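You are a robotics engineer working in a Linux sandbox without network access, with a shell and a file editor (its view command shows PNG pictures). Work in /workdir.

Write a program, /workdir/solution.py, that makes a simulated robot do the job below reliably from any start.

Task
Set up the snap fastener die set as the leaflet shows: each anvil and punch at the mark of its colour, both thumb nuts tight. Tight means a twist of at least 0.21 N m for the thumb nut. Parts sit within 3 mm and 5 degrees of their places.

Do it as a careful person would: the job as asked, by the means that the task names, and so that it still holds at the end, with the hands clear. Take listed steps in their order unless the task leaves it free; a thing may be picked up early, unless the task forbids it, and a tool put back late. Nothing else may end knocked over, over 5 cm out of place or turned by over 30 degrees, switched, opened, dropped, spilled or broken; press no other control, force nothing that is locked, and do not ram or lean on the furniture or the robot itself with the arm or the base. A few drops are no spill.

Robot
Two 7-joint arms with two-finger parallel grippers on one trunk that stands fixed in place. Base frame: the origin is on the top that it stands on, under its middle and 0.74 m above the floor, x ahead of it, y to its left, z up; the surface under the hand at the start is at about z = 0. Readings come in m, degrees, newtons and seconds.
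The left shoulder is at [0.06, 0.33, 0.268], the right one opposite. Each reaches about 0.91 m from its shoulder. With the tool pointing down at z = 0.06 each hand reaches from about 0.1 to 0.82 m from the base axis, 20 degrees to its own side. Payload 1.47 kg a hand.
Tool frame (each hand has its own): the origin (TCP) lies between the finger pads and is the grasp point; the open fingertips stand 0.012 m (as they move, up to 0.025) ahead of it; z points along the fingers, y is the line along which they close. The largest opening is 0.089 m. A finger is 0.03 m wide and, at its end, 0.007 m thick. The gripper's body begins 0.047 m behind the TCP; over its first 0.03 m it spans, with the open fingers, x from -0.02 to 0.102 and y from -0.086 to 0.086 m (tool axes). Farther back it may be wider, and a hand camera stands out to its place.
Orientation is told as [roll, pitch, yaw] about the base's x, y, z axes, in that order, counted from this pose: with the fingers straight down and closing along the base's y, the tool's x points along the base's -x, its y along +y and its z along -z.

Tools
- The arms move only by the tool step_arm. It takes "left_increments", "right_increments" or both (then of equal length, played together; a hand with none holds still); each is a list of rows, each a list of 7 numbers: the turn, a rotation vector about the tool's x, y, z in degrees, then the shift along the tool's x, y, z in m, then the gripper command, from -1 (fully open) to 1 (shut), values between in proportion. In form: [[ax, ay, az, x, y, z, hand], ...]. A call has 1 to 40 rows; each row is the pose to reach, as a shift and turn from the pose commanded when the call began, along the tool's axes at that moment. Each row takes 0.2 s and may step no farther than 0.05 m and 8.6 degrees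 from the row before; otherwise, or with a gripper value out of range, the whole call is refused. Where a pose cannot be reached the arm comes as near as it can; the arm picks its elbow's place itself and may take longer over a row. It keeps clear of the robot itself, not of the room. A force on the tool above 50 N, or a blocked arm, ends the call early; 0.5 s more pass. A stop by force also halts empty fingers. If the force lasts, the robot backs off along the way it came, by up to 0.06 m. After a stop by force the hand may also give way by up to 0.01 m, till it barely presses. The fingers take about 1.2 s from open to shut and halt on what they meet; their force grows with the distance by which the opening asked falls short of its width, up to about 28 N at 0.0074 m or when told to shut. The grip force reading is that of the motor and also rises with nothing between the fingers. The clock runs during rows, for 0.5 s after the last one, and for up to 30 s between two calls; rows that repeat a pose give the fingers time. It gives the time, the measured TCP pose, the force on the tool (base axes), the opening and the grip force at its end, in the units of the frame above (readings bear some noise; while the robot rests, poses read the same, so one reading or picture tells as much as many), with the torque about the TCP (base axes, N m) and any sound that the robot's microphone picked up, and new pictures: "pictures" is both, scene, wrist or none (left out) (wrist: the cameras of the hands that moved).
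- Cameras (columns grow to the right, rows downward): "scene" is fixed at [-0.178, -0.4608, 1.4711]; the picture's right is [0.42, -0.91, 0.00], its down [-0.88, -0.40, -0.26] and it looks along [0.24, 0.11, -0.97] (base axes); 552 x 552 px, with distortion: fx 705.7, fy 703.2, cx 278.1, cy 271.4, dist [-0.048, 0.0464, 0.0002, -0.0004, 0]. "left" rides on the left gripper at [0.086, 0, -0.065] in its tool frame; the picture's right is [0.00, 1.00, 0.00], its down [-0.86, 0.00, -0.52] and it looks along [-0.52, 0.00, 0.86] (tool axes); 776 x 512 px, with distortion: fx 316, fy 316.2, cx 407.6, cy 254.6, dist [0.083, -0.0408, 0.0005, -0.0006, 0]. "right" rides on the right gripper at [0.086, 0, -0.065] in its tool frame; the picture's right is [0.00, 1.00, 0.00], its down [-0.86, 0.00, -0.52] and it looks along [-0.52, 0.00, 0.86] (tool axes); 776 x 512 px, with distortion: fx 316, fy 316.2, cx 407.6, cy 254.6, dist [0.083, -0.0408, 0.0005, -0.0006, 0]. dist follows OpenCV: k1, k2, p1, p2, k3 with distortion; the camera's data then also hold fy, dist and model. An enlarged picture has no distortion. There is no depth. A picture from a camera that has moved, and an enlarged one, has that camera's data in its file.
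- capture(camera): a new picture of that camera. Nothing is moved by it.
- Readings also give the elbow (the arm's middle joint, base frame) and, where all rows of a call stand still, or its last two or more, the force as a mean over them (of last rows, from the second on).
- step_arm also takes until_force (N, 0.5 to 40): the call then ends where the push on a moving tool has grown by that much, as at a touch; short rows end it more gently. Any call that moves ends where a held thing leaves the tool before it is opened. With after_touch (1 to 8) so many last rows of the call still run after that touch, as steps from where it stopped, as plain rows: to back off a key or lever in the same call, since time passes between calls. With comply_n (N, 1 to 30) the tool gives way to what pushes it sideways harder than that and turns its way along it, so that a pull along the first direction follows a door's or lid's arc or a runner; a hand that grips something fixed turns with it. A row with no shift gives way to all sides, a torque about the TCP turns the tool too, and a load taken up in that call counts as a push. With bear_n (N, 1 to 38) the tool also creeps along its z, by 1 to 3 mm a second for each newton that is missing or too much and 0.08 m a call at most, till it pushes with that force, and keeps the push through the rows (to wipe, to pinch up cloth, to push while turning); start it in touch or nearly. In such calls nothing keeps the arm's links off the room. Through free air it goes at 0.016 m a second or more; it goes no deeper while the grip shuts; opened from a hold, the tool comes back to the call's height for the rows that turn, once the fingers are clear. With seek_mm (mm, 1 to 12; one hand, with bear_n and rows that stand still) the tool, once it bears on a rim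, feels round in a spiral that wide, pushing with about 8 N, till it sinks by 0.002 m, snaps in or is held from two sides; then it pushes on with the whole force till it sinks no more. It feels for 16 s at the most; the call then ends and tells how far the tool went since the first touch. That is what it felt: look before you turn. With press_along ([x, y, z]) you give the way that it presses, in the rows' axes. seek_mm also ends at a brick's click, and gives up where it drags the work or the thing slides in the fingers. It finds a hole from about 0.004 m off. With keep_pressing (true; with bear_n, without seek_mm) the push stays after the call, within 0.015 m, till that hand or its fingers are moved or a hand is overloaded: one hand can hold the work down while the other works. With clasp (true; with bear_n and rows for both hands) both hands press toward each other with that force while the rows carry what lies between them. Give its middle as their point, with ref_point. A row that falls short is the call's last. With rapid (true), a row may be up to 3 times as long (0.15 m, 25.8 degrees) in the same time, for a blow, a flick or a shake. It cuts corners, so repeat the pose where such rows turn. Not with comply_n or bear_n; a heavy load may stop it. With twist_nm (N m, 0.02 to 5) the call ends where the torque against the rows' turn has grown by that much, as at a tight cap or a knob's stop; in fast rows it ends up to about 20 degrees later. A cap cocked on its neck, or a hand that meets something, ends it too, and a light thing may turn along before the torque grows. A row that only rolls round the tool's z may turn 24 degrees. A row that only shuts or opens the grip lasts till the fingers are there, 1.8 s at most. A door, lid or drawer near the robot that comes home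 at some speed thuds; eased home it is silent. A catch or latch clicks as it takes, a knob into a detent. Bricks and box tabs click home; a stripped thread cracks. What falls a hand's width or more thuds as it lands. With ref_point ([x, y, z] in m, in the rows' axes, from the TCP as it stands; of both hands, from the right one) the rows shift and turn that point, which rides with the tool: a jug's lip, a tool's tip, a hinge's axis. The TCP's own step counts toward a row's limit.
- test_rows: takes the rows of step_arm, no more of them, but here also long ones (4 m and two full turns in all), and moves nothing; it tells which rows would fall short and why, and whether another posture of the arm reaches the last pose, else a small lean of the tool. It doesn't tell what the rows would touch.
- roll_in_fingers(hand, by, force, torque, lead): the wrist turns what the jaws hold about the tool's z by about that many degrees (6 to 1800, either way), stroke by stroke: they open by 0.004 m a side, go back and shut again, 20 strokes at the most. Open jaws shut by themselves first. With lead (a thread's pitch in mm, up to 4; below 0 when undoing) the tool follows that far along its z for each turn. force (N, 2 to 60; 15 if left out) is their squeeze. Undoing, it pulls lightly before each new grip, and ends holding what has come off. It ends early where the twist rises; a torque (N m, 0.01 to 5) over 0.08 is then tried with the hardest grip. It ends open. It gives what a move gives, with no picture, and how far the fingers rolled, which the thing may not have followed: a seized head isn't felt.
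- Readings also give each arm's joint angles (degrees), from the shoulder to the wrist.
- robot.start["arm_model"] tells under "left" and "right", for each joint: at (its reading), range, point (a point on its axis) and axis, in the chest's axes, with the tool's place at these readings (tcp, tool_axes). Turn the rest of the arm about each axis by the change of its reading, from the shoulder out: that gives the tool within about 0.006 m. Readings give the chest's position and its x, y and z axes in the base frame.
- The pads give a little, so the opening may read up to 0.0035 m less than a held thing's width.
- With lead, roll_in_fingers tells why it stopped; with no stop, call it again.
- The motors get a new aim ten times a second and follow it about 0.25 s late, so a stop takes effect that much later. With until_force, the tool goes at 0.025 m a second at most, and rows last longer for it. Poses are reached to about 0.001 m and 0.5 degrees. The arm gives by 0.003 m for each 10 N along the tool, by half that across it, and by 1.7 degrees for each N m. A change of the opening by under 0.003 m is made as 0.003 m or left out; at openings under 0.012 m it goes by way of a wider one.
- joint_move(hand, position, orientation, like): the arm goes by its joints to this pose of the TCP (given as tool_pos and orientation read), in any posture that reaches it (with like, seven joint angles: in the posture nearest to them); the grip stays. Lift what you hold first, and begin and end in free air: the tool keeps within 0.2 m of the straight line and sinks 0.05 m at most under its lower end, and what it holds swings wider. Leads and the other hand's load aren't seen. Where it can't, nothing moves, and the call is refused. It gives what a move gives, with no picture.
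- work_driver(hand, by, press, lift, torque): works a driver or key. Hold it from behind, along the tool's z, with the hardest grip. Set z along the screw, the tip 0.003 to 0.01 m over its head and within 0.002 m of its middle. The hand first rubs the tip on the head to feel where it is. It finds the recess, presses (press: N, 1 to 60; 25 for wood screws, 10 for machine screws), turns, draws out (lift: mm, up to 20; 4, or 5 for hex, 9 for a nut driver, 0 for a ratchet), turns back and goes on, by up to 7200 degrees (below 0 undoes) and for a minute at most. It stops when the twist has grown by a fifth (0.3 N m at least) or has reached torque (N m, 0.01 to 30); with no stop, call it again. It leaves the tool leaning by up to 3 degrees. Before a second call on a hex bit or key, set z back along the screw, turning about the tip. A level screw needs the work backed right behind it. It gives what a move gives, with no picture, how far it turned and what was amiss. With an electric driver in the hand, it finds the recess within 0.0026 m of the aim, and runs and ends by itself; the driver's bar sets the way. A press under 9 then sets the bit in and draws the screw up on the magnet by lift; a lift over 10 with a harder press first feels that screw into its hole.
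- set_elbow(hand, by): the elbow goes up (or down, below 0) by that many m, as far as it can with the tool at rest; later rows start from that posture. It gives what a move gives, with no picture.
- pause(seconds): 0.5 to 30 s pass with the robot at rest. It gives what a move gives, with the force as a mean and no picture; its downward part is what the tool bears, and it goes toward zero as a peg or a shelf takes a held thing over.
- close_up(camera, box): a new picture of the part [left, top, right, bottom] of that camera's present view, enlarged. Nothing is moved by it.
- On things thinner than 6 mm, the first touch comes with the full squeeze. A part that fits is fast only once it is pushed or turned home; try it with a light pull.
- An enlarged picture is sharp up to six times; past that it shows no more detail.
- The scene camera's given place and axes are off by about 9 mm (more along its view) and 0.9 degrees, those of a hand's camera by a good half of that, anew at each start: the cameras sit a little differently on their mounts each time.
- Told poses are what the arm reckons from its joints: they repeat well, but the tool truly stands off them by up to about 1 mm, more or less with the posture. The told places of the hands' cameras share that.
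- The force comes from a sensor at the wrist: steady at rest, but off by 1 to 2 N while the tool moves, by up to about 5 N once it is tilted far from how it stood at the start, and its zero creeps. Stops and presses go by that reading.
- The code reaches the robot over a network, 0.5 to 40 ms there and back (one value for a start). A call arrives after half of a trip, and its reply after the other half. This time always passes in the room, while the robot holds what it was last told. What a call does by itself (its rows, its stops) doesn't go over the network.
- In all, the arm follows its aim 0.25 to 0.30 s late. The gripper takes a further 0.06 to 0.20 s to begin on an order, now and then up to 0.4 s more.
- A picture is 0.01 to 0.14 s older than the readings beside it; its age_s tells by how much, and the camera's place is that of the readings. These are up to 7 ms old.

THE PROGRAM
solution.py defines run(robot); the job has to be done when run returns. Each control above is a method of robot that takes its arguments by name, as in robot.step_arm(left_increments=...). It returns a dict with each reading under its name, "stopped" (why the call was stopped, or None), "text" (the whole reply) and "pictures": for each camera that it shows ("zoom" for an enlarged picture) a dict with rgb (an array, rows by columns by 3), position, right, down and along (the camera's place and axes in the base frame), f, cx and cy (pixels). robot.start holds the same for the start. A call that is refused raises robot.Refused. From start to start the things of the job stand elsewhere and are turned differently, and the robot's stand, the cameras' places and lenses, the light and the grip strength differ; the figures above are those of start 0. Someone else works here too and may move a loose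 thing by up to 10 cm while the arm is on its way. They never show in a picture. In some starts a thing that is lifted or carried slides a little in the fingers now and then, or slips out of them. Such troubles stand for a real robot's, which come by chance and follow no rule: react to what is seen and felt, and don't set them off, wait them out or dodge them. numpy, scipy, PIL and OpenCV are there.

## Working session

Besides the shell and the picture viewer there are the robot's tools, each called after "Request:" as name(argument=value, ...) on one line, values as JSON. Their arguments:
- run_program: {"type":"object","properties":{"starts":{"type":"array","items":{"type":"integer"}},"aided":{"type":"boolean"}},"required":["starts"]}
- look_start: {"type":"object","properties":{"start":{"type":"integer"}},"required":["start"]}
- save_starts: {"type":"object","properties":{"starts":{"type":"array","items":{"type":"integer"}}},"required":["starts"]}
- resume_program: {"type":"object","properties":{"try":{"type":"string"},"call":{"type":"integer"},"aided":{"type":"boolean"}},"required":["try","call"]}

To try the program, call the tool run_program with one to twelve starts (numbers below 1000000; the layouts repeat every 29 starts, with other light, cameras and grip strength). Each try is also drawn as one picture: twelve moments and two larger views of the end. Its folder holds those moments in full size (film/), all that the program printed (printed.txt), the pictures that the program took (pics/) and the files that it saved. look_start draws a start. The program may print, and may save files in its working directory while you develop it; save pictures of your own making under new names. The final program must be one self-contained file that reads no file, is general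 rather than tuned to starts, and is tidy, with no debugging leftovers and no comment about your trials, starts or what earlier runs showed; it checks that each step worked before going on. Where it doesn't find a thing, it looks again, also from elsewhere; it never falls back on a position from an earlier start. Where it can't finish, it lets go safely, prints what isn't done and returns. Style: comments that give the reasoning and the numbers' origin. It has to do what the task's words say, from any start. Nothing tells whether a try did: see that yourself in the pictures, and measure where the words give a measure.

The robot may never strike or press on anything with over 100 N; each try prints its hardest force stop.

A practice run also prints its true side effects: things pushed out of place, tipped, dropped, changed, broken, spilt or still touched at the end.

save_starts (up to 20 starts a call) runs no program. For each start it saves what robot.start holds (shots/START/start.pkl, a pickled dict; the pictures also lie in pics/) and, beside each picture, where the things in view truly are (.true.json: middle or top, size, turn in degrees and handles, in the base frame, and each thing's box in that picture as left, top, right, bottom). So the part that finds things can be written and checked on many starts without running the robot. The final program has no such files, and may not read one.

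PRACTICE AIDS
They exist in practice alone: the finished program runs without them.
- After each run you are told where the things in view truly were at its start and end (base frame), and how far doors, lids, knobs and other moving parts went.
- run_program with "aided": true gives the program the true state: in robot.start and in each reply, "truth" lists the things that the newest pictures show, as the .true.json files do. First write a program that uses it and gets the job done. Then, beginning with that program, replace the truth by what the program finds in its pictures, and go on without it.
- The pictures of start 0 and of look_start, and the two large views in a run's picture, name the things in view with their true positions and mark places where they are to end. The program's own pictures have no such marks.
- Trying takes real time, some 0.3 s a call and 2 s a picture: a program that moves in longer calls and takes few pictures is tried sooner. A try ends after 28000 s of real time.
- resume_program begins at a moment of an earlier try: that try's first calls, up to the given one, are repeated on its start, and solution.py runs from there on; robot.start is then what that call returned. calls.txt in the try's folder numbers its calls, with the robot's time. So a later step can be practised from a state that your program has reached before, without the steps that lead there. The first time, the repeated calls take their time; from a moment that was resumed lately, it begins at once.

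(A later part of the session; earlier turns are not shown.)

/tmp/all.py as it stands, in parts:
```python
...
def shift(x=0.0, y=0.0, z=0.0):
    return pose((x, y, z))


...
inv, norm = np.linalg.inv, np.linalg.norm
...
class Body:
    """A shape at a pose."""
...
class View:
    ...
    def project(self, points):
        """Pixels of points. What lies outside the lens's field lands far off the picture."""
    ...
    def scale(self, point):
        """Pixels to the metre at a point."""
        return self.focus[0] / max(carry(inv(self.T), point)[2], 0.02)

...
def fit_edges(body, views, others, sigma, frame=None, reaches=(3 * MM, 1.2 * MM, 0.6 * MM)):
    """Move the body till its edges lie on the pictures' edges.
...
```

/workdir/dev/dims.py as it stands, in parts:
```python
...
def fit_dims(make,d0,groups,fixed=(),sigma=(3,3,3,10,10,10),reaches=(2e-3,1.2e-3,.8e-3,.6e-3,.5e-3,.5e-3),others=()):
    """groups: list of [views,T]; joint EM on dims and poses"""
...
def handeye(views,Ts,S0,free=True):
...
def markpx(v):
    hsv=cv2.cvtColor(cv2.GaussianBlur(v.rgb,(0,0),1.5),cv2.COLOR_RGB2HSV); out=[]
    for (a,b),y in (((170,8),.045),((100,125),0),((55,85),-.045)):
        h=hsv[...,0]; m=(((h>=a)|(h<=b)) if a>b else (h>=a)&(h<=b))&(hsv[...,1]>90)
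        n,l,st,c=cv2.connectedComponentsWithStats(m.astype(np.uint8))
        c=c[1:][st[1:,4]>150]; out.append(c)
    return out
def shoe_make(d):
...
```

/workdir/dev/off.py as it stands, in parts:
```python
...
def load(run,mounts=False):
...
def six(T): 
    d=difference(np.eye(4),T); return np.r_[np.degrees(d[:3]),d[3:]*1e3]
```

```bash
cd /workdir; cat src/c_kin.py src/d_arm.py
```

```text
# ---------------------------------------------------------------------------------------------
# The arm's kinematics, from the joint axes that the robot tells.
# ---------------------------------------------------------------------------------------------

def spin(axis, radians):
    """Rotation matrices about one axis, for an array of angles."""
    K, radians = np.cross(np.eye(3), axis), np.asarray(radians)[..., None, None]
    return np.eye(3) + np.sin(radians) * K + (1 - np.cos(radians)) * (K @ K)


def times(R, v):
    return (R @ v[..., None])[..., 0]


def spin_between(axis, a, b):
    """The angle about the axis that takes a to b."""
    return np.arctan2(np.cross(a, b) @ axis, np.sum(a * b, -1) - (a @ axis) * (b @ axis))


def spin_until(axis, a, b, product, branch):
    """The angle about the axis at which a has this dot product with b; NaN if none has."""
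    fixed = (a @ axis) * (b @ axis)
    size = np.hypot(np.cross(a, b) @ axis, np.sum(a * b, -1) - fixed)
    with np.errstate(invalid='ignore', divide='ignore'):
        return spin_between(axis, a, b) + branch * np.arccos((product - fixed) / size)


class Chain:
    """Seven joints; the first three meet in the shoulder, the fifth and sixth in the wrist."""

    def __init__(self, model, chest):
        self.at, self.range = np.array(model['at']), np.array(model['range'])
        self.points = carry(chest, model['point'])
        self.axes = unit(np.array(model['axis']) @ chest[:3, :3].T)
        self.tool = chest @ pose(model['tcp'], np.transpose(model['tool_axes']))
        shoulder, _, upper, elbow, wrist, _, flange = self.points
        self.shoulder = shoulder
        bend = elbow + self.axes[4] * ((wrist - elbow) @ self.axes[4])
        bend = wrist + elbow - bend
        # Balls along the links, as (link, middle, radius); the radii are read off pictures.
        runs = [(0, shoulder * (1, 1, 0.15), shoulder, 5, 0.052),
                (1, shoulder - 0.04 * self.axes[1], shoulder + 0.04 * self.axes[1], 3, 0.06),
                (3, shoulder, upper, 6, 0.055),
                (3, elbow - 0.04 * self.axes[3], elbow + 0.04 * self.axes[3], 3, 0.055),
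                (4, elbow, bend, 2, 0.055), (4, bend, wrist, 7, 0.05),
                (6, wrist - 0.025 * self.axes[5], wrist + 0.025 * self.axes[5], 2, 0.05),
                (6, wrist, flange + 0.097 * unit(flange - self.tool[:3, 3]), 3, 0.048),
                (7, flange, flange + 0.05 * unit(flange - self.tool[:3, 3]), 2, 0.043)]
        balls = [(link, middle, radius) for link, a, b, count, radius in runs
                 for middle in np.linspace(a, b, count)]
        self.link, self.middles, self.radii = (np.array(column) for column in zip(*balls))

    def forward(self, q):
        """The tool's poses and the middles of the links' balls, for a stack of postures."""
        q = np.radians(np.atleast_2d(q) - self.at)
        frames = [np.tile(np.eye(4), (len(q), 1, 1))]
        for point, axis, radians in zip(self.points, self.axes, q.T):
            step = frames[0].copy()
            step[:, :3, :3] = spin(axis, radians)
            step[:, :3, 3] = point - step[:, :3, :3] @ point
            frames.append(frames[-1] @ step)
        links = np.stack(frames, 1)[:, self.link]
        return frames[7] @ self.tool, times(links[..., :3, :3], self.middles) + links[..., :3, 3]

    def postures(self, T, margin=5):
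        """All postures that reach a tool pose, this many degrees inside the joints' ranges.

        The last joint is stepped through its range. That fixes the wrist, whose distance from
        the shoulder gives the elbow; the others follow in closed form, with two branches each
        for the fifth and the second joint."""
        a, (shoulder, elbow, wrist, flange) = self.axes, self.points[[0, 3, 4, 6]]
        last, *branches = np.meshgrid(np.arange(*self.range[6], 3.0), *[(-1, 1)] * 3)
        t7, (b2, b4, b5) = np.radians(last.ravel() - self.at[6]), [b.ravel() for b in branches]
        moved = T @ inv(self.tool)
        R6 = moved[:3, :3] @ spin(a[6], -t7)
        v = carry(moved, flange + spin(a[6], -t7) @ (wrist - flange)) - shoulder
        fore, upper = wrist - elbow, elbow - shoulder
        t4 = spin_until(a[3], fore, upper, (np.sum(v * v, -1) - fore @ fore - upper @ upper) / 2, b4)
        R4 = spin(a[3], t4)
        u, sixth = upper + R4 @ fore, R6 @ a[5]
        t5 = spin_until(a[4], a[5], times(R4.swapaxes(1, 2), u), np.sum(sixth * v, -1), b5)
        R5 = R4 @ spin(a[4], t5)

        def frame(first, second):
            third = unit(np.cross(first, second))
            return np.stack([unit(first), np.cross(third, unit(first)), third], -1)

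        R3 = frame(v, sixth) @ frame(u, R5 @ a[5]).swapaxes(1, 2)
        t6 = spin_between(a[5], a[6], (R3 @ R5).swapaxes(1, 2) @ R6 @ a[6])
        t2 = spin_until(a[1], a[2], a[0], R3 @ a[2] @ a[0], b2)
        t1 = spin_between(a[0], spin(a[1], t2) @ a[2], R3 @ a[2])
        t3 = spin_between(a[2], a[1], (spin(a[0], t1) @ spin(a[1], t2)).swapaxes(1, 2) @ R3 @ a[1])
        q = self.at + np.degrees(np.stack([t1, t2, t3, t4, t5, t6, t7], -1))
        middle = self.range.mean(1)
        q = (q - middle + 180) % 360 - 180 + middle
        return q[self.slack(q) > margin]

    def slack(self, q):
        """How many degrees the nearest joint limit is away."""
        return np.minimum(q - self.range[:, 0], self.range[:, 1] - q).min(-1)

    def follow(self, q, T):
        """The posture that a straight move from q to T ends in, or None if it leaves a range.
        Like the arm itself, it moves the joints as little as it can."""
        q = np.array(q, float)
        for _ in range(40):
            tools = self.forward(q + np.r_[[np.zeros(7)], 0.05 * np.eye(7)])[0]
            miss = difference(tools[0], T) * (0.3, 0.3, 0.3, 1, 1, 1)
            if norm(miss) < 0.3 * MM:
                return q
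            D = inv(tools[0]) @ tools[1:]
            J = np.c_[0.3 * D[:, [2, 0, 1], [1, 2, 0]], D[:, :3, 3]].T / 0.05
            step = J.T @ np.linalg.solve(J @ J.T + 1e-8 * np.eye(6), miss)
            q += step * min(1, 6 / np.abs(step).max())
            if self.slack(q) < 1.5:
                break
        return None


WIDE = 0.0888                   # the largest opening


class Arm:
    """One arm: its readings, the pose last commanded, and moves that keep clear of things."""

    def __init__(self, robot, name, obstacles):
        self.robot, self.name, self.obstacles = robot, name, obstacles
        start = robot.start
        chest = pose(start['chest position'], np.transpose(start['chest axes']))
        self.chain = Chain(start['arm_model'][name], chest)
        self.side = np.sign(self.chain.shoulder[1])
        self.other = None
        self.held = self.grasp = None       # the part in the fingers, and its pose in the tool
        self.command = -1.0
        self.mount = np.eye(4)              # the camera's true pose in its told one
        self.read(start)
        self.aim = self.T

    def read(self, reply):
        def get(key):
            return np.array(reply[f'{self.name}_{key}'])

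        self.T = shift(*get('tool_pos')) @ turn('xyz', *get('orientation')) @ DOWN
        self.q, self.opening = get('joint angles'), float(get('opening'))
        self.force, self.torque = get('ft_force'), get('wrist_torque')

    def call(self, control, **arguments):
        try:
            reply = getattr(self.robot, control)(**arguments)
        except self.robot.Refused as refusal:
            raise Trouble(f'{control} was refused: {refusal}') from refusal
        if f'{self.name}_tool_pos' in reply:
            self.read(reply)
            self.other.read(reply)
        return reply

    def rows(self, T, step=0.04, rest=0):
        """Rows for a straight move from the commanded pose."""
        move = difference(self.aim, T)
        move[:3] = np.degrees(move[:3])
        count = int(np.clip(np.ceil(max(norm(move[3:]) / step, norm(move[:3]) / 8)), 1, 40 - rest))
        shares = np.r_[np.arange(1, count + 1) / count, np.ones(rest)]
        return {f'{self.name}_increments': [[*(move * s).tolist(), self.command] for s in shares]}

    def slide(self, T, step=0.04, rest=0, **options):
        """A straight move. Returns why it was stopped, if it was."""
        reply = self.call('step_arm', **self.rows(T, step, rest), **options)
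        # The arm sticks within about 0.6 mm of its aim, so the aim is the better guess of what
        # the next rows count from, unless the move ended somewhere else.
        miss = difference(T, self.T)
        arrived = norm(miss[3:]) < 1.5 * MM and norm(miss[:3]) < np.radians(1)
        self.aim = T if arrived and not reply['stopped'] else self.T
        return reply['stopped']

    def set_opening(self, opening):
        self.command = float(np.clip(1 - 2 * opening / WIDE, -1, 1))
        self.slide(self.aim, rest=1)

    def hand(self, opening=None):
        return hand_shape(round((self.opening if opening is None else opening) / MM))

    def balls(self):
        """The links as they stand now."""
        return self.chain.forward(self.q)[1][0]

    def link_room(self, q, other_q=None):
        """For each posture, how far the links stay from things, the other arm and themselves."""
        tools, balls = self.chain.forward(q)
        link, radii = self.chain.link, self.chain.radii
        moving = link > 1
        room = (clearance(self.obstacles(), balls[:, moving]) - radii[moving]).min(1)
        other_tool, other_balls = self.other.chain.forward(self.other.q if other_q is None else other_q)
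        gaps = norm(balls[:, :, None] - other_balls[:, None], axis=-1) - radii[:, None] - radii
        other_hand = Body(self.other.hand(), other_tool[0]).distance(balls) - radii
        own = (norm(balls[:, link > 4, None] - balls[:, None, link < 2], axis=-1)
               - radii[link > 4, None] - radii[link < 2])
        # The hand against both arms' links, in the tool's frame.
        near = np.concatenate([balls[:, link < 5], np.broadcast_to(other_balls, balls.shape)], 1)
        hand = self.hand().distance(carry(inv(tools), near)) - np.r_[radii[link < 5], radii]
        return np.min([room, gaps.min((1, 2)) - 0.02, other_hand.min(1) - 0.01, own.min((1, 2)),
                       hand.min(1)], 0)

    def hand_room(self, tools):
        """For each tool pose, how far the hand and what it holds stay from things."""
        points = self.hand().skin
        if self.held:
            points = np.r_[points, carry(self.grasp, self.held.shape.skin)]
        bodies = self.obstacles() + [Body(self.other.hand(), self.other.T)]
        return clearance(bodies, carry(tools, points)).min(-1)

    def best_posture(self, T, near=None, margin=8):
        """The posture for a tool pose that is cheapest to go to, with its cost in degrees of
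        joint travel; nearness to a joint limit or a thing counts as further travel."""
        q = self.chain.postures(T, margin)
        if len(q) == 0:
            return None, np.inf
        cost = norm((q - (self.q if near is None else near)) * (1, 1, 1, 1, 0.7, 0.7, 0.4), axis=1)
        cost += 4 * np.maximum(35 - self.chain.slack(q), 0)
        q, cost = q[np.argsort(cost)[:60]], np.sort(cost)[:60]
        room = self.link_room(q)
        elbow = self.chain.forward(q)[1][:, self.chain.link == 4][:, 0, 2]
        cost += 3000 * np.maximum(0.04 - room, 0) + 600 * np.maximum(0.52 - elbow, 0)
        cost[room < 0.008] = np.inf
        return q[np.argmin(cost)], cost.min()

    def way_is_clear(self, a, b):
        q = np.linspace(a, b, 3 + int(np.abs(b - a).max() / 3))
        # Ask for 2 cm round the hand, but for no more than it has at the nearer end.
        if self.link_room(q[1:-1]).min() < min(0.008, self.link_room(a)[0] - MM):
            return False
        tools = self.chain.forward(q)[0]
        room = self.hand_room(tools)
        gone = norm(tools[:, :3, 3] - tools[[0, -1], None, :3, 3], axis=-1)
        needed = np.minimum(0.02, (room[[0, -1], None] * 0.7 - MM + 0.2 * gone).min(0))
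        return bool(np.all(room >= needed))

    def route(self, goal):
        """Postures that lead to the goal in straight joint moves: direct, or by way of higher
        places, or by way of postures scattered about the middle."""
        def raised(q, by):
            higher = self.chain.follow(q, shift(z=by) @ self.chain.forward(q)[0][0])
            return [] if higher is None else [higher]

        scatter = np.random.default_rng(0).normal(size=(150, 7)) * np.linspace(8, 50, 150)[:, None]
        detours = [[], *([a] for a in (self.q + goal) / 2 + scatter if self.chain.slack(a) > 5)]
        for height, tries in ((0, 1), (0.05, 1), (0.12, 8), (0.2, 8), (0.1, 150), (0, 150)):
            first, last = (raised(q, height) if height else [] for q in (self.q, goal))
            for detour in detours[:tries]:
                stops = [self.q, *first, *detour, *last, goal]
                legs = sorted(zip(stops, stops[1:]), key=lambda leg: -norm(leg[1] - leg[0]))
                if all(self.way_is_clear(*leg) for leg in legs):
                    return stops
        raise Trouble(f'no clear way for the {self.name} arm')

    def travel(self, T, goal=None):
        """A move through free air by the joints, in legs short enough to be taken straight."""
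        if goal is None:
            goal, cost = self.best_posture(T)
            if cost == np.inf:
                raise Trouble(f'the {self.name} arm cannot reach there')
        stops = self.route(goal)
        postures = [q for a, b in zip(stops, stops[1:])
                    for q in np.linspace(a, b, 2 + int(np.abs(b - a)[:6].max() / 45))[1:]]
        for q, tool in zip(postures, [*self.chain.forward(postures)[0][:-1], T]):
            angles = Rotation.from_matrix((tool @ DOWN)[:3, :3]).as_euler('xyz', degrees=True)
            reply = self.call('joint_move', hand=self.name, position=tool[:3, 3].tolist(),
                              orientation=angles.tolist(), like=q.tolist())
            self.aim = self.T if reply['stopped'] else tool
            if reply['stopped']:
                raise Trouble(f'the {self.name} arm was stopped: {reply["stopped"]}')

    def picture(self, points=None):
        """A picture from this hand's camera: its whole view, or enlarged about some points."""
        if points is None:
            self.whole = View(self.call('capture', camera=self.name)['pictures'][self.name], self)
            return self.whole
        pixels = self.whole.project(carry(self.whole.tool @ inv(self.T), points))
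        size = self.whole.size
        # Enlarging is sharp up to six times.
        span = size * np.clip(np.max((pixels.max(0) - pixels.min(0)) / size), 1 / 6, 1)
        corner = np.clip((pixels.max(0) + pixels.min(0) - span) / 2, 0, size - span)
        reply = self.call('close_up', camera=self.name, box=[int(v) for v in (*corner, *corner + span)])
        return View(reply['pictures']['zoom'], self)
```

```bash
cd /workdir; cat src/e_view.py; cat dev/off.py dev/util.py dev/log.py dev/collect.py
```

```text
# ---------------------------------------------------------------------------------------------
# Seeing: a picture from a hand camera, and the fit of a shape's edges to pictures.
# ---------------------------------------------------------------------------------------------

class View:
    """A picture, with the hands as they stood for it."""

    def __init__(self, picture, arm):
        self.arm, self.rgb = arm, picture['rgb']
        axes = np.c_[picture['right'], picture['down'], picture['along']]
        self.told = pose(picture['position'], Rotation.from_matrix(axes).as_matrix())
        self.focus = np.array([picture['f'], picture.get('fy', picture['f'])])
        self.centre = np.array([picture['cx'], picture['cy']])
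        self.lens = np.array(picture.get('dist', np.zeros(5)), float)
        self.size = np.array(self.rgb.shape[1::-1])
        self.tool = arm.T
        self.hands = [Body(a.hand(), a.T) for a in (arm, arm.other)]

    @property
    def T(self):
        return self.told @ self.arm.mount

    @property
    def eye(self):
        return self.T[:3, 3]

    def project(self, points):
        """Pixels of points. What lies outside the lens's field lands far off the picture."""
        local = carry(inv(self.T), points)
        xy = local[..., :2] / np.maximum(local[..., 2:], 1e-4)
        x, y, r2 = xy[..., 0], xy[..., 1], np.minimum(np.sum(xy * xy, -1), 2.5)
        k1, k2, p1, p2, k3 = self.lens
        gain = 1 + r2 * (k1 + r2 * (k2 + r2 * k3))
        bent = np.stack([x * (gain + 2 * p1 * y + 2 * p2 * x) + p2 * r2,
                         y * (gain + 2 * p2 * x + 2 * p1 * y) + p1 * r2], -1)
        return np.clip(np.where(r2[..., None] < 2.5, bent, xy) * self.focus + self.centre, -1e4, 1e4)

    def rays(self, pixels):
        xy = (np.reshape(pixels, (-1, 1, 2)) - self.centre) / self.focus
        xy = cv2.undistortPoints(xy, np.eye(3), self.lens)[:, 0]
        return unit(np.c_[xy, np.ones(len(xy))] @ self.T[:3, :3].T)

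    def at_height(self, pixels, z):
        """Where the rays of these pixels meet a level plane."""
        rays = self.rays(pixels)
        return self.eye + rays * ((z - self.eye[2]) / np.minimum(rays[:, 2:], -0.05))

    def scale(self, point):
        """Pixels to the metre at a point."""
        return self.focus[0] / max(carry(inv(self.T), point)[2], 0.02)

    def shows(self, points, bodies=(), border=3):
        pixels = self.project(points)
        shown = np.all((pixels > border) & (pixels < self.size - 1 - border), -1)
        for body in [*self.hands, *bodies]:
            shown[shown] = ~body.hides(points[shown], self.eye)
        return shown

    def tone(self):
        """The picture on a scale of ratios, so that an edge counts alike in light and shade."""
        return cv2.GaussianBlur(np.log(self.rgb.astype(np.float32) + 25), (0, 0), 1.0)


def sample(image, pixels):
    grid = pixels.reshape(len(pixels), -1, 2).astype(np.float32)
    values = cv2.remap(image, grid, None, cv2.INTER_LINEAR, borderMode=cv2.BORDER_REPLICATE)
    return values.reshape(pixels.shape[:-1] + image.shape[2:])


def edges_near(view, body, others, reach):
    """The body's visible edge points, their normals in the picture, and for each the offsets
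    (m) and strengths (0 to 1) of the four clearest edges within reach along that normal."""
    scale = view.scale(body.T[:3, 3])
    local, ways = body.shape.outline(carry(inv(body.T), view.eye), max(7 / scale, 1.2 * MM))
    points, ways = carry(body.T, local), ways @ body.T[:3, :3].T
    shown = view.shows(points, [body, *others]) & (points[:, 2] > -2 * MM)
    points, pixels = points[shown], view.project(points[shown])
    if len(points) < 6:
        return None
    tangents = unit(view.project(points + 0.1 * MM * ways[shown]) - pixels)
    normals = tangents[:, ::-1] * (1, -1)
    half = int(max(reach * scale, 2)) + 3
    steps = np.arange(-half, half + 1)
    lines = pixels[:, None] + steps[:, None] * normals[:, None]
    profile = np.mean([sample(view.tone, lines + t * tangents[:, None]) for t in (-3, -1, 1, 3)], 0)
    slope = norm(profile[:, 2:] - profile[:, :-2], axis=-1) / 2
    before, here, after = slope[:, :-2], slope[:, 1:-1], slope[:, 2:]
    # Grain alone gives slopes of up to 0.012 a pixel; a plain edge has 0.05 and more.
    strength = np.clip((here - 0.012) / 0.04, 0, 1) * (here > before) * (here >= after)
    offsets = steps[2:-2] + (after - before) / np.maximum(4 * here - 2 * before - 2 * after, 1e-6)
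    best = np.argsort(-strength - here * (strength > 0), 1)[:, :4]
    return (points, pixels, normals, np.take_along_axis(offsets, best, 1) / scale,
            np.take_along_axis(strength, best, 1))


def fit_edges(body, views, others, sigma, frame=None, reaches=(3 * MM, 1.2 * MM, 0.6 * MM)):
    """Move the body till its edges lie on the pictures' edges.

    sigma tells how far it may turn (degrees) and shift (mm) along the axes of frame. Each edge
    point is drawn to the picture's edges near it, by a pull that narrows step by step, so that
    shadows and neighbours lose their say. Returns the pose and the share of the edge points
    that found an edge."""
    frame = pose(body.T[:3, 3]) if frame is None else frame
    sigma = np.r_[np.radians(sigma[:3]), np.array(sigma[3:]) * MM] + 1e-9
    start, v, share = inv(frame) @ body.T, np.zeros(6), 0.0
    for reach in reaches:
        now, rows = frame @ nudge(v) @ start, []
        probes = [frame @ nudge(v + 1e-5 * d) @ start @ inv(now) for d in np.eye(6)]
        for view in views:
            found = edges_near(view, Body(body.shape, now), others, reach)
            if found:
                points, pixels, normals, offsets, strengths = found
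                moves = view.project(carry(np.array(probes), points)) - pixels
                scale = view.scale(now[:3, 3])
                rows.append((np.sum(moves * normals, -1).T / 1e-5 / scale, offsets, strengths,
                             np.full(len(points), max(0.8 / scale, 0.15 * MM))))
        if not rows:
            return now, 0.0
        J, offsets, strengths, grain = (np.concatenate(column) for column in zip(*rows))
        step = np.zeros(6)
        for width in np.geomspace(0.6 * reach, 0.2 * reach, 8):
            width = np.maximum(width, grain)
            miss = offsets - (J @ step)[:, None]
            pull = strengths * np.exp(-0.5 * (miss / width[:, None]) ** 2)
            # Neighbouring points err together, so five of them count as one.
            pull = pull / (pull.sum(1, keepdims=True) + 0.1) / (5 * width[:, None] ** 2)
            H = J.T @ (J * pull.sum(1, keepdims=True)) + np.diag(sigma ** -2)
            step = np.linalg.solve(H, J.T @ np.sum(pull * offsets, 1) - v / sigma ** 2)
        v += step
        near = np.abs(offsets - (J @ step)[:, None]) < 2 * grain[:, None]
        share = np.minimum(2.5 * strengths * near, 1).max(1).mean()
    return frame @ nudge(v) @ start, share
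import pickle,glob,json,os,time,types,sys
from util import *
_src=''.join(open('/workdir/src/'+f).read() for f in sorted(os.listdir('/workdir/src')) if f.endswith('.py'))
open('/tmp/all.py','w').write(_src)
exec(compile(_src,'/tmp/all.py','exec'))
np.set_printoptions(suppress=True,precision=2,linewidth=200)
def load(run,mounts=False):
    run=run if run.startswith('/') else '/workdir/runs/'+run
    meta=pickle.load(open(run+'/views.pkl','rb'))
    arms={h:types.SimpleNamespace(name=h,mount=np.eye(4)) for h in('left','right')}
    files=[f for f in sorted(glob.glob(run+'/pics/*.png'),key=lambda f:int(os.path.basename(f).split('_')[0])) if not os.path.basename(f).startswith('000')]
    out=[];k=0
    for m in meta:
        while k<len(files):
            rgb=cv2.imread(files[k])[...,::-1]; k+=1
            if int(rgb.astype(np.int64).sum())==m['sum']: break
        else: print('missing picture',m['n']); break
        v=View.__new__(View); v.arm=arms[m['hand']]; v.rgb=np.ascontiguousarray(rgb); v.size=np.array(rgb.shape[1::-1])
        for a in('told','focus','centre','lens','tool','tag'): setattr(v,a,m[a])
        v.hands=[Body(hand_shape(round(m['opening']*1e3)),m['tool']),Body(hand_shape(round(m['other_opening']*1e3)),m['other'])]
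        v.meta=m; v.file=files[k-1]; out.append(v)
        if mounts: arms[m['hand']].mount=m['mount']
    return out,arms
def draw(view,bodies,im=None,col=(255,255,0),gamma=0.7,others=(),pitch=None):
    if im is None: im=(255*(view.rgb/255.)**gamma).astype(np.uint8)
    for b in bodies:
        P,_=b.shape.outline(carry(inv(b.T),view.eye),pitch or 5/view.scale(b.T[:3,3])); P=carry(b.T,P)
        P=P[view.shows(P,list(bodies)+list(others))]
        for u in view.project(P): cv2.circle(im,tuple(int(x) for x in np.round(u*8)),6,col,-1,cv2.LINE_AA,3)
    return im
def flip(im): return np.ascontiguousarray(im[::-1,::-1])
def rect(view,T,ur,vr,res=0.0001,step=5):
    p=dict(position=view.eye,right=view.T[:3,0],down=view.T[:3,1],along=view.T[:3,2],f=view.focus[0],fy=view.focus[1],cx=view.centre[0],cy=view.centre[1],dist=view.lens,rgb=view.rgb)
    return plane(p,T[:3,3],T[:3,0],T[:3,1],ur,vr,res,step)
def six(T): 
    d=difference(np.eye(4),T); return np.r_[np.degrees(d[:3]),d[3:]*1e3]
import json,glob,pickle,os
import numpy as np, cv2
def loadpic(path):
    path=path[:-4] if path.endswith('.png') else path
    d=json.load(open(path+'.json'))
    p={k:(np.array(v,float) if isinstance(v,list) else v) for k,v in d.items()}
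    p['rgb']=cv2.imread(path+'.png')[...,::-1].copy()
    p['name']=os.path.basename(path)
    return p
def proj(p,X):
    X=np.asarray(X,float); d=X-p['position']
    x=d@p['right']; y=d@p['down']; z=d@p['along']
    z=np.where(z<1e-3,np.nan,z)
    x=x/z;y=y/z
    if p.get('dist') is not None:
        k1,k2,p1,p2,k3=p['dist']; r2=x*x+y*y; g=1+k1*r2+k2*r2*r2
        g=np.where(r2>2.6,np.nan,g)
        x,y=x*g+2*p1*x*y+p2*(r2+2*x*x), y*g+p1*(r2+2*y*y)+2*p2*x*y
    return np.stack([p['f']*x+p['cx'],p.get('fy',p['f'])*y+p['cy']],-1)
def ortho(p,x0,x1,y0,y1,z,res):
    xs=np.arange(x1,x0,-res); ys=np.arange(y1,y0,-res)
    X=np.stack(np.broadcast_arrays(xs[:,None],ys[None,:],z),-1)
    uv=np.nan_to_num(proj(p,X),nan=-100).astype(np.float32)
    return cv2.remap(p['rgb'],uv[...,0],uv[...,1],cv2.INTER_LINEAR)
def grid(ims,cols,size=None):
    if size: ims=[cv2.resize(i,size,interpolation=cv2.INTER_AREA) for i in ims]
    h=max(i.shape[0] for i in ims); w=max(i.shape[1] for i in ims)
    rows=-(-len(ims)//cols); G=np.zeros((rows*h,cols*w,3),np.uint8)
    for k,i in enumerate(ims): G[k//cols*h:k//cols*h+i.shape[0],k%cols*w:k%cols*w+i.shape[1]]=i
    return G
def show(im,name='v'): cv2.imwrite(f'/workdir/view/{name}.png',np.ascontiguousarray(im[...,::-1]))
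def label(im,t,org=(5,18)):
    im=np.ascontiguousarray(im); cv2.putText(im,str(t),org,0,0.55,(0,0,0),3); cv2.putText(im,str(t),org,0,0.55,(255,255,0),1); return im
def plane(p,O,U,V,ur,vr,res=0.00025,step=10):
    """rectify on plane O+u*U+v*V; u to the right, v upward; ranges in mm"""
    us=np.arange(ur[0]/1e3,ur[1]/1e3,res); vs=np.arange(vr[1]/1e3,vr[0]/1e3,-res)
    X=np.array(O)+us[None,:,None]*np.array(U)+vs[:,None,None]*np.array(V)
    uv=np.nan_to_num(proj(p,X),nan=-100).astype(np.float32)
    im=cv2.remap(p['rgb'],uv[...,0],uv[...,1],cv2.INTER_LINEAR)
    im=(255*(im/255.)**0.6).astype(np.uint8); ov=im.copy()
    for u in range(-(-ur[0]//step)*step,ur[1],step):
        x=int(round((u-ur[0])/1e3/res)); cv2.line(ov,(x,0),(x,im.shape[0]),(255,0,0) if u==0 else (0,255,255),1)
    for v in range(-(-vr[0]//step)*step,vr[1],step):
        y=int(round((vr[1]-v)/1e3/res)); cv2.line(ov,(0,y),(im.shape[1],y),(255,0,0) if v==0 else (0,255,255),1)
    im=cv2.addWeighted(im,0.65,ov,0.35,0)
    for u in range(-(-ur[0]//step)*step,ur[1],step):
        if u%(2*step)==0: cv2.putText(im,str(u),(int((u-ur[0])/1e3/res)-8,12),0,0.4,(255,0,0),1)
    for v in range(-(-vr[0]//step)*step,vr[1],step):
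        cv2.putText(im,str(v),(0,int((vr[1]-v)/1e3/res)+4),0,0.4,(255,0,0),1)
    return im

import pickle, time
np.set_printoptions(suppress=True,precision=4,linewidth=220)
_LOG=open('log.txt','w')
def log(*a):
    print(*a,file=_LOG); _LOG.flush()
_VIEWS=[]
def keep(view,tag,**extra):
    n=len(_VIEWS)
    _VIEWS.append(dict(tag=tag,n=n,hand=view.arm.name,told=view.told,focus=view.focus,centre=view.centre,lens=view.lens,tool=view.tool,opening=view.arm.opening,other=view.arm.other.T,other_opening=view.arm.other.opening,mount=view.arm.mount,q=view.arm.q,sum=int(view.rgb.astype(np.int64).sum()),**extra))
    pickle.dump(_VIEWS,open('views.pkl','wb'))

def run(robot):
    truth=robot.start['truth']
    g=[t for t in truth if t['name']=='finger guard'][0]['centre']
    S=np.array([g[0]-0.12,g[1]-0.35,0.02])
    obst=[STAND,Body(Shape([box((520,800),2000,(0,280)),box((0,800),2000,(0,85))]),pose())]
    L,R=[Arm(robot,n,lambda:obst) for n in('left','right')]
    L.other,R.other=R,L
    def park(a):
        a.travel(shift(0.16,0.62*a.side,0.33)@turn('z',150*a.side*-1)@DOWN); log('park',a.q)
    def go(a,Ts):
        Ts=[T for T in Ts if a.hand_room(T[None])[0]>0.015]
        c=[a.best_posture(T) for T in Ts]
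        for i in np.argsort([x[1] for x in c]):
            if c[i][1]==np.inf: break
            try: a.travel(Ts[i],c[i][0]); a.call('pause',seconds=0.5); return True
            except Trouble as e: log(e)
        log('no view'); return False
    def viewpose(P,dist,yaw,pitch,off=22):
        T=turn('yz',pitch,yaw)@DOWN
        cam=np.array([0.086,0,-0.065])+dist*np.array([-np.sin(np.radians(off)),0,np.cos(np.radians(off))])
        return shift(*(P-T[:3,:3]@cam))@T
    def cube(P,h): return P+np.array(list(itertools.product(*[(-x,x) for x in h])))
    park(L)
    for a in (R,L):
        for y in (0.25,0.0):
            go(a,[shift(0.32,S[1]+y*a.side*1.5,0.30)@turn('yz',20,yaw)@DOWN for yaw in (0,-20,20,-40,40)]); keep(a.picture(),'survey')
        for yaws,pitch in [((0,15,-15),0),((90,75,105),-15),((180,165,195),0),((-90,-75,-105),-15),((45,-45),-30),((135,-135),-30)]:
            if go(a,[viewpose(S+[0,0,0.01],0.3,yaw,pitch) for yaw in yaws]):
                keep(a.picture(cube(S,(0.06,0.13,0.03))),'shoe')
                if pitch<0:
                    for dy in (-0.085,0.085): keep(a.picture(cube(S+[0,dy,0.03],(0.04,0.03,0.04))),'shoe part')
        done=set()
        for t in truth:
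            P=np.array(t['centre'])
            if t['name'] in('leaflet','binding reel') or (P[1]>S[1])!=(a is L) or (t['name'],t['tilt']) in done: continue
            done.add((t['name'],t['tilt']))
            r=max(t['size'])/2+0.005
            for yaws,pitch in [((0,20,-20,-45,45),-30),((90,-90,120,-120),-25),((180,150,-150),0)]:
                if go(a,[viewpose(P,0.26,yaw,pitch) for yaw in yaws]):
                    keep(a.picture(cube(P,(r*0.7,r*0.7,min(r,0.03)*0.7))),t['name'],truth=t)
        park(a)
```

```bash
cd /workdir; cat dev/dims.py; cat dev/mini.py; python3 - <<'E'
import json
a=json.load(open('allt.json'))
print(type(a))
k=list(a)[9] if isinstance(a,dict) else 9
for t in a[k]: print(t)
E
```

```text
from off import *
def fit_dims(make,d0,groups,fixed=(),sigma=(3,3,3,10,10,10),reaches=(2e-3,1.2e-3,.8e-3,.6e-3,.5e-3,.5e-3),others=()):
    """groups: list of [views,T]; joint EM on dims and poses"""
    d=dict(d0); keys=[k for k in d if k not in fixed]; nk=len(keys)
    for reach in reaches:
        Js=[];Os=[];Ss=[]
        for gi,(views,T) in enumerate(groups):
            for view in views:
                sh=make(d); scale=view.scale(T[:3,3]); eye=carry(inv(T),view.eye); pitch=max(7/scale,1.2e-3)
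                loc,_=sh.outline(eye,pitch); W=carry(T,loc)
                shown=view.shows(W,[Body(sh,T),*others])&(W[:,2]>-2e-3)
                f=edges_near(view,Body(sh,T),others,reach)
                if not f: continue
                pts,px,n,off,st=f
                J=np.zeros((len(pts),nk+6*len(groups)))
                for i,k in enumerate(keys):
                    for e in (1e-4,-1e-4):
                        l2,_=make({**d,k:d[k]+e}).outline(eye,pitch)
                        if len(l2)==len(loc) and np.abs(l2-loc).max()<1e-5:
                            J[:,i]=np.sum((view.project(carry(T,l2)[shown])-px)*n,-1)/scale/(e*1e-3); break
                for i in range(6):
                    J[:,nk+6*gi+i]=np.sum((view.project(carry(T@nudge(1e-6*np.eye(6)[i]),loc[shown]))-px)*n,-1)/scale/1e-6
                Js.append(J);Os.append(off);Ss.append(st)
        J,O,S=map(np.concatenate,(Js,Os,Ss))
        sg=np.r_[np.full(nk,2e-3),np.tile(np.r_[np.radians(sigma[:3]),np.array(sigma[3:])*1e-3],len(groups))]
        step=np.zeros(J.shape[1])
        for w in np.geomspace(0.6*reach,0.25*reach,8):
            m=O-(J@step)[:,None]; p=S*np.exp(-.5*(m/w)**2); p=p/(p.sum(1,keepdims=True)+.1)/(5*w*w)
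            H=J.T@(J*p.sum(1,keepdims=True))+np.diag(sg**-2.); step=np.linalg.solve(H,J.T@np.sum(p*O,1))
        for i,k in enumerate(keys): d[k]+=step[i]*1e3
        for gi,g in enumerate(groups): g[1]=g[1]@nudge(step[nk+6*gi:nk+6*gi+6])
    sd=np.sqrt(np.diag(np.linalg.inv(H)))[:nk]*1e3
    print(' '.join(f'{k}={d[k]:.2f}({s:.2f})' for k,s in zip(keys,sd)))
    return d
def handeye(views,Ts,S0,free=True):
    # Ts: body pose seen with told cameras
    hands=sorted({v.arm.name for v in views})
    def res(x):
        S=nudge(x[-6:]*([0,0,1,1,1,1 if free else 0]))@np.eye(4); S=shift(*S0)@S; r=[]
        for v,T in zip(views,Ts):
            M=nudge(x[6*hands.index(v.arm.name):][:6])
            seen=v.told@M@inv(v.T)@T
            r.append(difference(S,seen)/np.r_[[np.radians(.15)]*3,[5e-4]*3])
        return np.r_[np.concatenate(r),x[-6:-4]*100,x[-1]*1e-3]
    s=least_squares(res,np.zeros(6*len(hands)+6),x_scale=1e-3)
    x=s.x
    for i,h in enumerate(hands): print(h,six(nudge(x[6*i:6*i+6])))
    print('shoe',six(shift(*S0)@nudge(x[-6:])))
    print((res(x)[:-3].reshape(-1,6)*[.15,.15,.15,.5,.5,.5]))
    for v in views: v.arm.mount=nudge(x[6*hands.index(v.arm.name):][:6])
    return shift(*S0)@nudge(x[-6:]*[0,0,1,1,1,1])
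def markpx(v):
    hsv=cv2.cvtColor(cv2.GaussianBlur(v.rgb,(0,0),1.5),cv2.COLOR_RGB2HSV); out=[]
    for (a,b),y in (((170,8),.045),((100,125),0),((55,85),-.045)):
        h=hsv[...,0]; m=(((h>=a)|(h<=b)) if a>b else (h>=a)&(h<=b))&(hsv[...,1]>90)
        n,l,st,c=cv2.connectedComponentsWithStats(m.astype(np.uint8))
        c=c[1:][st[1:,4]>150]; out.append(c)
    return out
def shoe_make(d):
    H=d['H']; s=[box(d['D'],d['W'],(0,H))]; l=[]
    for y in(-1,0,1):
        l+=[ring(d['hole'],H,0,y*d['pitch']),box((d['m0'],d['m1']),(y*d['pitch']-d['mw']/2,y*d['pitch']+d['mw']/2),(H+d['mz'],H+d['mz']))]
    for y in(-1,1):
        s+=[rod(d['pil'],(H,d['pilz']),0,y*d['pily']),rod(d['stud'],(d['pilz'],d['studz']),0,y*d['pily']),rod(d['pin'],(H,d['pinz']),d['pinx'],y*d['piny']),
            box((d['p0'],d['p1']),(y*d['py0'],y*d['py1']),(H,d['pz'])),box((d['p2'],d['p3']),(y*d['py0'],y*d['py1']),(H,d['pz'])),box((d['p0'],d['p3']),(y*d['py1'],y*d['py2']),(H,d['pz'])),
            box(d['earw'],(y*d['W']/2,y*d['eary']),(0,d['earz']))]
    return Shape(s,l)
import numpy as np, cv2, time, pickle
from scipy.spatial.transform import Rotation as Rot
R0=np.diag([-1.,1,-1])
def rpy(r,p,y): return Rot.from_euler('xyz',[r,p,y],degrees=True).as_matrix()@R0
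CAM=np.array([0.086,0,-0.065]); ALONG=np.array([-0.5175,0,0.8558])
class A:
    def __init__(s,robot,h): s.r=robot; s.h=h; s.last=robot.start; s.g=-1
    def pose(s): return rpy(*s.last[s.h+'_orientation']),np.array(s.last[s.h+'_tool_pos'])
    def go(s,R,p,g=None,step=0.04,hold=0,**kw):
        if g is not None: s.g=g
        Ra,pa=s.pose(); rv=Rot.from_matrix(Ra.T@R).as_rotvec(degrees=True); d=Ra.T@(np.array(p)-pa)
        n=int(max(1,np.ceil(np.linalg.norm(d)/step),np.ceil(np.linalg.norm(rv)/8)))
        rows=[[*(rv*k/n),*(d*k/n),s.g] for k in range(1,n+1)]
        rows+=[rows[-1]]*hold
        s.last=s.r.step_arm(**{s.h+'_increments':[[float(v) for v in r] for r in rows]},**kw)
        Rb,pb=s.pose()
        print(s.h,'t',s.last['t'],'to',np.round(p,4),'err mm',np.round((pb-p)*1e3,1),'deg',np.round(Rot.from_matrix(Rb@R.T).as_rotvec(degrees=True),2),'F',s.last[s.h+'_ft_force'],'open',s.last[s.h+'_opening'],s.last[s.h+'_gripper_force'],s.last['stopped'],s.last[s.h+'_joint angles'])
        return s.last
    def view(s,X,dist,pitch,yaw,off=0):
        R=rpy(0,pitch,yaw)
        a=Rot.from_euler('y',-off,degrees=True).apply(ALONG)
        p=np.array(X)-R@(CAM+a*dist)
        s.go(R,p,hold=2)
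    def cap(s):
        s.p=s.r.capture(camera=s.h)['pictures'][s.h]; return s.p
    def zoom(s,X,half):
        R,p=s.pose(); c=p+R@CAM; al=R@ALONG; ri=R[:,1]; dn=np.cross(al,ri); d=np.array(X)-c
        z=d@al; u=407.6+316*(d@ri)/z; v=254.6+316*(d@dn)/z; h=316*half/z
        box=[int(max(0,u-1.5*h)),int(max(0,v-h)),int(min(776,u+1.5*h)),int(min(512,v+h))]
        t=time.time(); r=s.r.close_up(camera=s.h,box=box); print('zoom',box,r['text'][:10],round(time.time()-t,2))
        return r['pictures']['zoom']
<class 'dict'>
{'name': 'anvil', 'centre': [0.139, 0.071, 0.013], 'size': [0.022, 0.022, 0.026], 'yaw': 12.0, 'tilt': 0, 'foot_top_z': [0.0, 0.026], 'box': [670, -94, 709, -57]}
{'name': 'punch', 'centre': [0.425, 0.019, 0.01], 'size': [0.025, 0.025, 0.068], 'yaw': 100.0, 'tilt': 81, 'foot_top_z': [-0.01, 0.029], 'box': [544, 183, 564, 233]}
{'name': 'urethane spring', 'centre': [0.252, -0.381, 0.01], 'size': [0.025, 0.025, 0.02], 'yaw': 64.0, 'tilt': 0, 'foot_top_z': [0.0, 0.02], 'box': [217, 43, 250, 71]}
{'name': 'anvil', 'centre': [0.313, 0.052, 0.013], 'size': [0.022, 0.022, 0.026], 'yaw': -161.0, 'tilt': 0, 'foot_top_z': [0.0, 0.026], 'box': [598, 111, 624, 134]}
{'name': 'punch', 'centre': [0.367, 0.206, 0.01], 'size': [0.025, 0.025, 0.068], 'yaw': 16.0, 'tilt': 81, 'foot_top_z': [-0.008, 0.028], 'box': [683, 161, 742, 183]}
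{'name': 'urethane spring', 'centre': [0.142, -0.409, 0.01], 'size': [0.025, 0.025, 0.02], 'yaw': 176.0, 'tilt': 0, 'foot_top_z': [0.0, 0.02], 'box': [153, -99, 195, -57]}
{'name': 'anvil', 'centre': [0.275, 0.26, 0.011], 'size': [0.022, 0.022, 0.026], 'yaw': 161.0, 'tilt': 90, 'foot_top_z': [-0.002, 0.024], 'box': [784, 79, 815, 105]}
{'name': 'punch', 'centre': [0.335, 0.16, 0.038], 'size': [0.025, 0.025, 0.068], 'yaw': -90.0, 'tilt': 0, 'foot_top_z': [0.004, 0.072], 'box': [704, 138, 745, 164]}
{'name': 'urethane spring', 'centre': [0.547, -0.339, 0.01], 'size': [0.025, 0.025, 0.02], 'yaw': 31.0, 'tilt': 0, 'foot_top_z': [0.0, 0.02], 'box': [304, 267, 322, 286]}
{'name': 'cloth fence', 'centre': [0.47, 0.154, 0.008], 'size': [0.136, 0.016, 0.016], 'yaw': 87.0, 'tilt': 0, 'foot_top_z': [0.0, 0.016], 'box': [590, 226, 695, 247]}
{'name': 'guide plate', 'centre': [0.379, -0.288, 0.01], 'size': [0.232, 0.036, 0.019], 'yaw': -110.0, 'tilt': 0, 'foot_top_z': [0.0, 0.019], 'box': [238, 124, 418, 215]}
{'name': 'pillar spacer', 'centre': [0.184, -0.286, 0.02], 'size': [0.022, 0.022, 0.04], 'yaw': -126.0, 'tilt': 0, 'foot_top_z': [0.0, 0.04], 'box': [290, -44, 324, -5]}
{'name': 'pillar spacer', 'centre': [0.45, -0.08, 0.02], 'size': [0.022, 0.022, 0.04], 'yaw': -47.0, 'tilt': 0, 'foot_top_z': [0.0, 0.04], 'box': [472, 214, 493, 240]}
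{'name': 'finger guard', 'centre': [0.425, 0.24, 0.035], 'size': [0.14, 0.005, 0.06], 'yaw': -90.0, 'tilt': 0, 'foot_top_z': [0.005, 0.065], 'box': [665, 206, 809, 229]}
{'name': 'thumb nut', 'centre': [0.2, -0.428, 0.009], 'size': [0.03, 0.03, 0.017], 'yaw': 111.0, 'tilt': 0, 'foot_top_z': [0.0, 0.017], 'box': [155, -23, 193, 17]}
{'name': 'thumb nut', 'centre': [0.384, -0.462, 0.009], 'size': [0.03, 0.03, 0.017], 'yaw': -146.0, 'tilt': 0, 'foot_top_z': [0.0, 0.017], 'box': [185, 162, 214, 188]}
```

View /workdir/start0/pics/000_left.png

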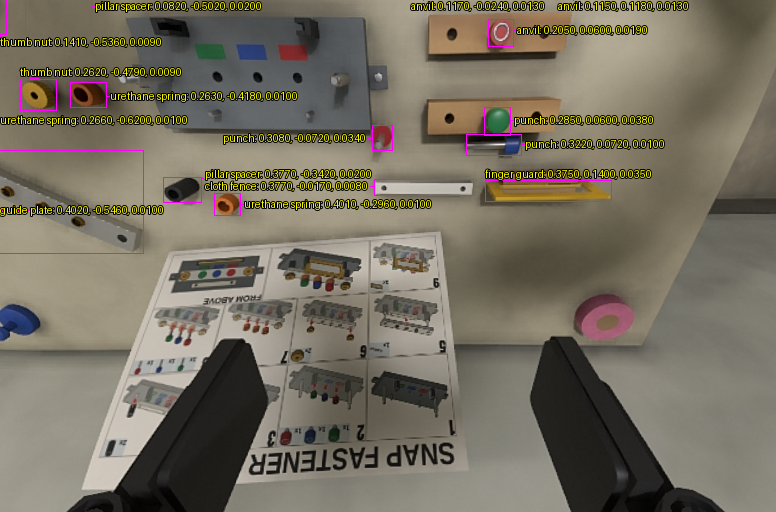

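View /workdir/start0/pics/000_scene.png

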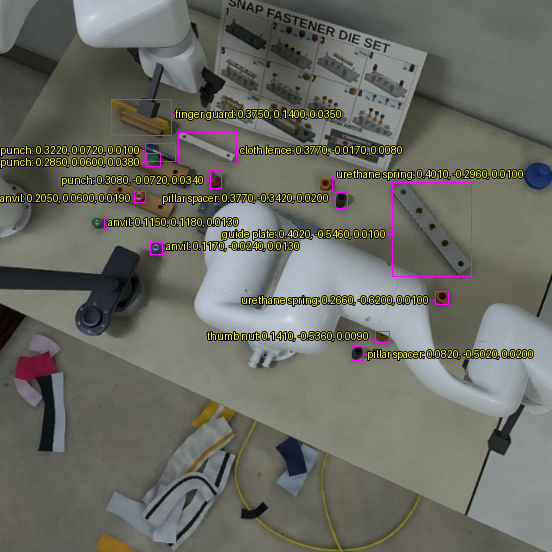

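```bash
cd /workdir/dev; cat > t1.py <<'E'
from dims import *
d=dict(D=110,W=250,H=22,hole=9.7,pitch=45,m0=-31,m1=-17,mw=30,mz=0.0,pil=12,pilz=73.3,pily=100,stud=8,studz=89.3,pin=5,pinz=42,pinx=35.5,piny=55,p0=-51,p1=-47.2,p2=-41.2,p3=-37.3,py0=62.3,py1=71.2,py2=76.4,pz=57.8,earw=23.5,eary=146.7,earz=7.5)
allg=[]
for run,S0 in (('007_start9',(0.295,-0.11,0)),('007_start19',None)):
    views,arms=load(run)
    if S0 is None:
        g=[t for t in json.load(open('../allt.json'))['19'] if t['name']=='finger guard'][0]['centre']; S0=(g[0]-0.13,g[1]-0.35,0)
    sv=[v for v in views if v.tag=='shoe']
    sh=shoe_make(d); Ts=[];ok=[];ims=[]
    for v in sv:
        c=markpx(v); M=np.array([[-0.024,y,0.022] for y in (.045,0,-.045)])+S0
        px=v.project(M)
        sel=[(M[i],c[i][np.argmin(norm(c[i]-px[i],axis=1))]) for i in range(3) if len(c[i]) and norm(c[i]-px[i],axis=1).min()<0.025*v.scale(M[i])]
        s=least_squares(lambda x:np.r_[np.concatenate([v.project(m+x)-p for m,p in sel]),x/0.01*4],np.zeros(3),x_scale=1e-3)
        T,sharee=fit_edges(Body(sh,shift(*(S0+s.x))),[v],[],(1,1,1,10,10,10),reaches=(8e-3,4e-3,2e-3,1e-3,.6e-3))
        print(v.meta['n'],v.arm.name,len(sel),s.x*1e3,six(shift(*-np.array(S0))@T),round(sharee,2))
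        if sharee>0.4: Ts.append(T); ok.append(v)
    groups=[[[v],T] for v,T in zip(ok,Ts)]
    allg.append((groups,S0,views))
G=[g for a in allg for g in a[0]]
d=fit_dims(shoe_make,d,G,fixed=('pily','mz'))
d=fit_dims(shoe_make,d,G,fixed=('pily','mz'))
out={}
for (groups,S0,views),run in zip(allg,('007_start9','007_start19')):
    S=handeye([g[0][0] for g in groups],[g[1] for g in groups],S0)
    out[run]=(S,{v.arm.name:v.arm.mount for v in views})
pickle.dump((d,out),open('cal.pkl','wb'))
E
python3 t1.py
```

```text
2 right 3 [ 8.43  5.28 -6.53] [  0.55  -0.02  -0.49  10.2    6.1  -12.53] 0.9
3 right 3 [-3.54  6.32 -0.43] [-0.02  0.63 -0.36 -6.63 12.38 -9.17] 0.89
6 right 3 [-8.03 -0.42 -5.12] [ -0.55   0.36  -0.47 -12.02  -0.02 -12.68] 0.89
7 right 3 [ 4.02 -7.36 -1.54] [ -0.31  -0.62  -0.3    3.37 -14.24  -9.79] 0.92
10 right 3 [ 15.71 -15.56  -9.58] [ 0.45 -0.48 -0.1  12.98 -8.36 -5.61] 0.86
25 left 3 [ 1.6   0.49 -1.92] [ 0.27  0.14 -0.17  2.14  0.84 -4.15] 0.89
26 left 3 [ 1.61  0.32 -0.89] [ 0.08  0.57 -0.14  1.57  2.75 -4.18] 0.9
29 left 3 [ 0.21  2.09 -1.79] [-0.24  0.03 -0.1  -1.06  2.39 -4.47] 0.9
30 left 3 [-0.72  1.76 -2.39] [ 0.1  -0.39 -0.07 -1.19 -0.22 -4.61] 0.85
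33 left 3 [  6.54 -11.79 -11.91] [ 0.35 -0.03 -0.03  0.57 -1.07 -3.58] 0.87
2 right 3 [-1.11  4.57 -0.15] [ 0.35 -0.35  0.21 -0.82  4.71 -0.32] 0.9
3 right 3 [-2.93 -3.93 -1.24] [ 0.09  0.33  0.3  -3.1  -3.58 -1.28] 0.89
6 right 3 [ 1.43 -5.02  0.47] [-0.36  0.3   0.26  1.04 -4.85 -0.21] 0.89
7 right 3 [ 4.56  1.97 -1.03] [-0.29 -0.31  0.35  4.75  1.35 -1.28] 0.91
10 right 3 [  8.08  -6.98 -12.43] [ 0.08 -0.09  0.49  0.75  5.22 -2.05] 0.9
23 left 3 [ 3.62  1.55 -1.51] [-0.02  0.07 -0.14  4.12  1.27 -3.35] 0.89
24 left 3 [-1.41  1.8  -0.18] [-0.11  0.22 -0.17 -1.4   3.83 -2.7 ] 0.94
27 left 3 [-2.26 -1.89 -0.77] [-0.02 -0.09 -0.1  -3.61 -1.59 -3.52] 0.9
28 left 3 [ 1.98 -2.05 -0.53] [ 0.04 -0.02 -0.14  1.35 -4.06 -2.86] 0.89
31 left 3 [ 10.18 -11.64  -9.92] [ 0.05  0.16 -0.11  4.13 -1.03 -1.74] 0.85
D=109.72(0.02) W=249.59(0.03) H=19.94(0.06) hole=9.92(0.03) pitch=45.00(0.01) m0=-31.03(0.02) m1=-16.89(0.02) mw=30.14(0.03) pil=11.91(0.01) pilz=71.46(0.08) stud=7.90(0.02) studz=87.35(0.08) pin=4.84(0.03) pinz=39.90(0.08) pinx=35.47(0.02) piny=54.54(0.02) p0=-50.86(0.01) p1=-47.09(0.02) p2=-41.04(0.02) p3=-37.17(0.01) py0=62.19(0.01) py1=70.99(0.02) py2=76.31(0.02) pz=55.67(0.06) earw=23.51(0.04) eary=146.52(0.03) earz=5.00(0.07)
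D=109.72(0.02) W=249.59(0.03) H=19.95(2.00) hole=9.92(0.03) pitch=45.00(0.01) m0=-31.03(0.02) m1=-16.89(0.02) mw=30.14(0.03) pil=11.91(0.01) pilz=71.47(0.05) stud=7.90(0.02) studz=87.36(0.05) pin=4.84(0.03) pinz=39.91(0.05) pinx=35.47(0.02) piny=54.54(0.02) p0=-50.86(0.01) p1=-47.09(0.02) p2=-41.04(0.02) p3=-37.17(0.01) py0=62.19(0.01) py1=70.98(0.02) py2=76.31(0.02) pz=55.67(0.03) earw=23.51(0.04) eary=146.52(0.03) earz=5.01(0.04)
left [-0.1  -0.1  -0.36  1.87 -1.11 -1.76]
right [  0.18  -0.18  -0.76  -1.3   -3.95 -13.81]
shoe [  -0.      0.      0.08  295.1  -109.52   -0.9 ]
[[-0.04  0.01 -0.02 -0.33 -0.56  0.17]
 [-0.02  0.05 -0.04 -0.06 -0.63  0.06]
 [-0.02  0.02 -0.    0.03 -0.6   0.01]
 [-0.04  0.   -0.01  0.11 -0.76  0.02]
 [-0.    0.05  0.02  0.05 -0.69  0.04]
 [ 0.03 -0.04  0.01  0.39  0.81  0.34]
 [ 0.14  0.21 -0.03  0.15  0.67 -0.18]
 [ 0.11  0.01  0.05  0.06  0.57  0.08]
 [ 0.07  0.07  0.06 -0.05  0.72 -0.58]
 [ 0.04  0.12 -0.03 -0.34  0.47  0.04]]
left [-0.1   0.1  -0.12 -2.72 -3.26 -1.9 ]
right [ 0.12 -0.47 -0.01 -1.59  1.13  3.96]
shoe [  0.    -0.     0.01 295.13 -60.07  -0.85]
[[-0.03 -0.05 -0.02  0.04  0.14  0.01]
 [-0.04  0.02 -0.03  0.17  0.22 -0.09]
 [ 0.03  0.05  0.01 -0.07 -0.06  0.11]
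 [ 0.01 -0.02  0.01 -0.1   0.02 -0.  ]
 [ 0.03  0.07  0.04 -0.05  0.21 -0.09]
 [-0.04 -0.03  0.01  0.14 -0.05  0.13]
 [ 0.03  0.16 -0.04 -0.18 -0.04 -0.11]
 [ 0.04  0.01  0.03  0.16 -0.18  0.03]
 [-0.    0.03 -0.   -0.07 -0.   -0.07]
 [-0.    0.08  0.01 -0.04 -0.25  0.08]]
```

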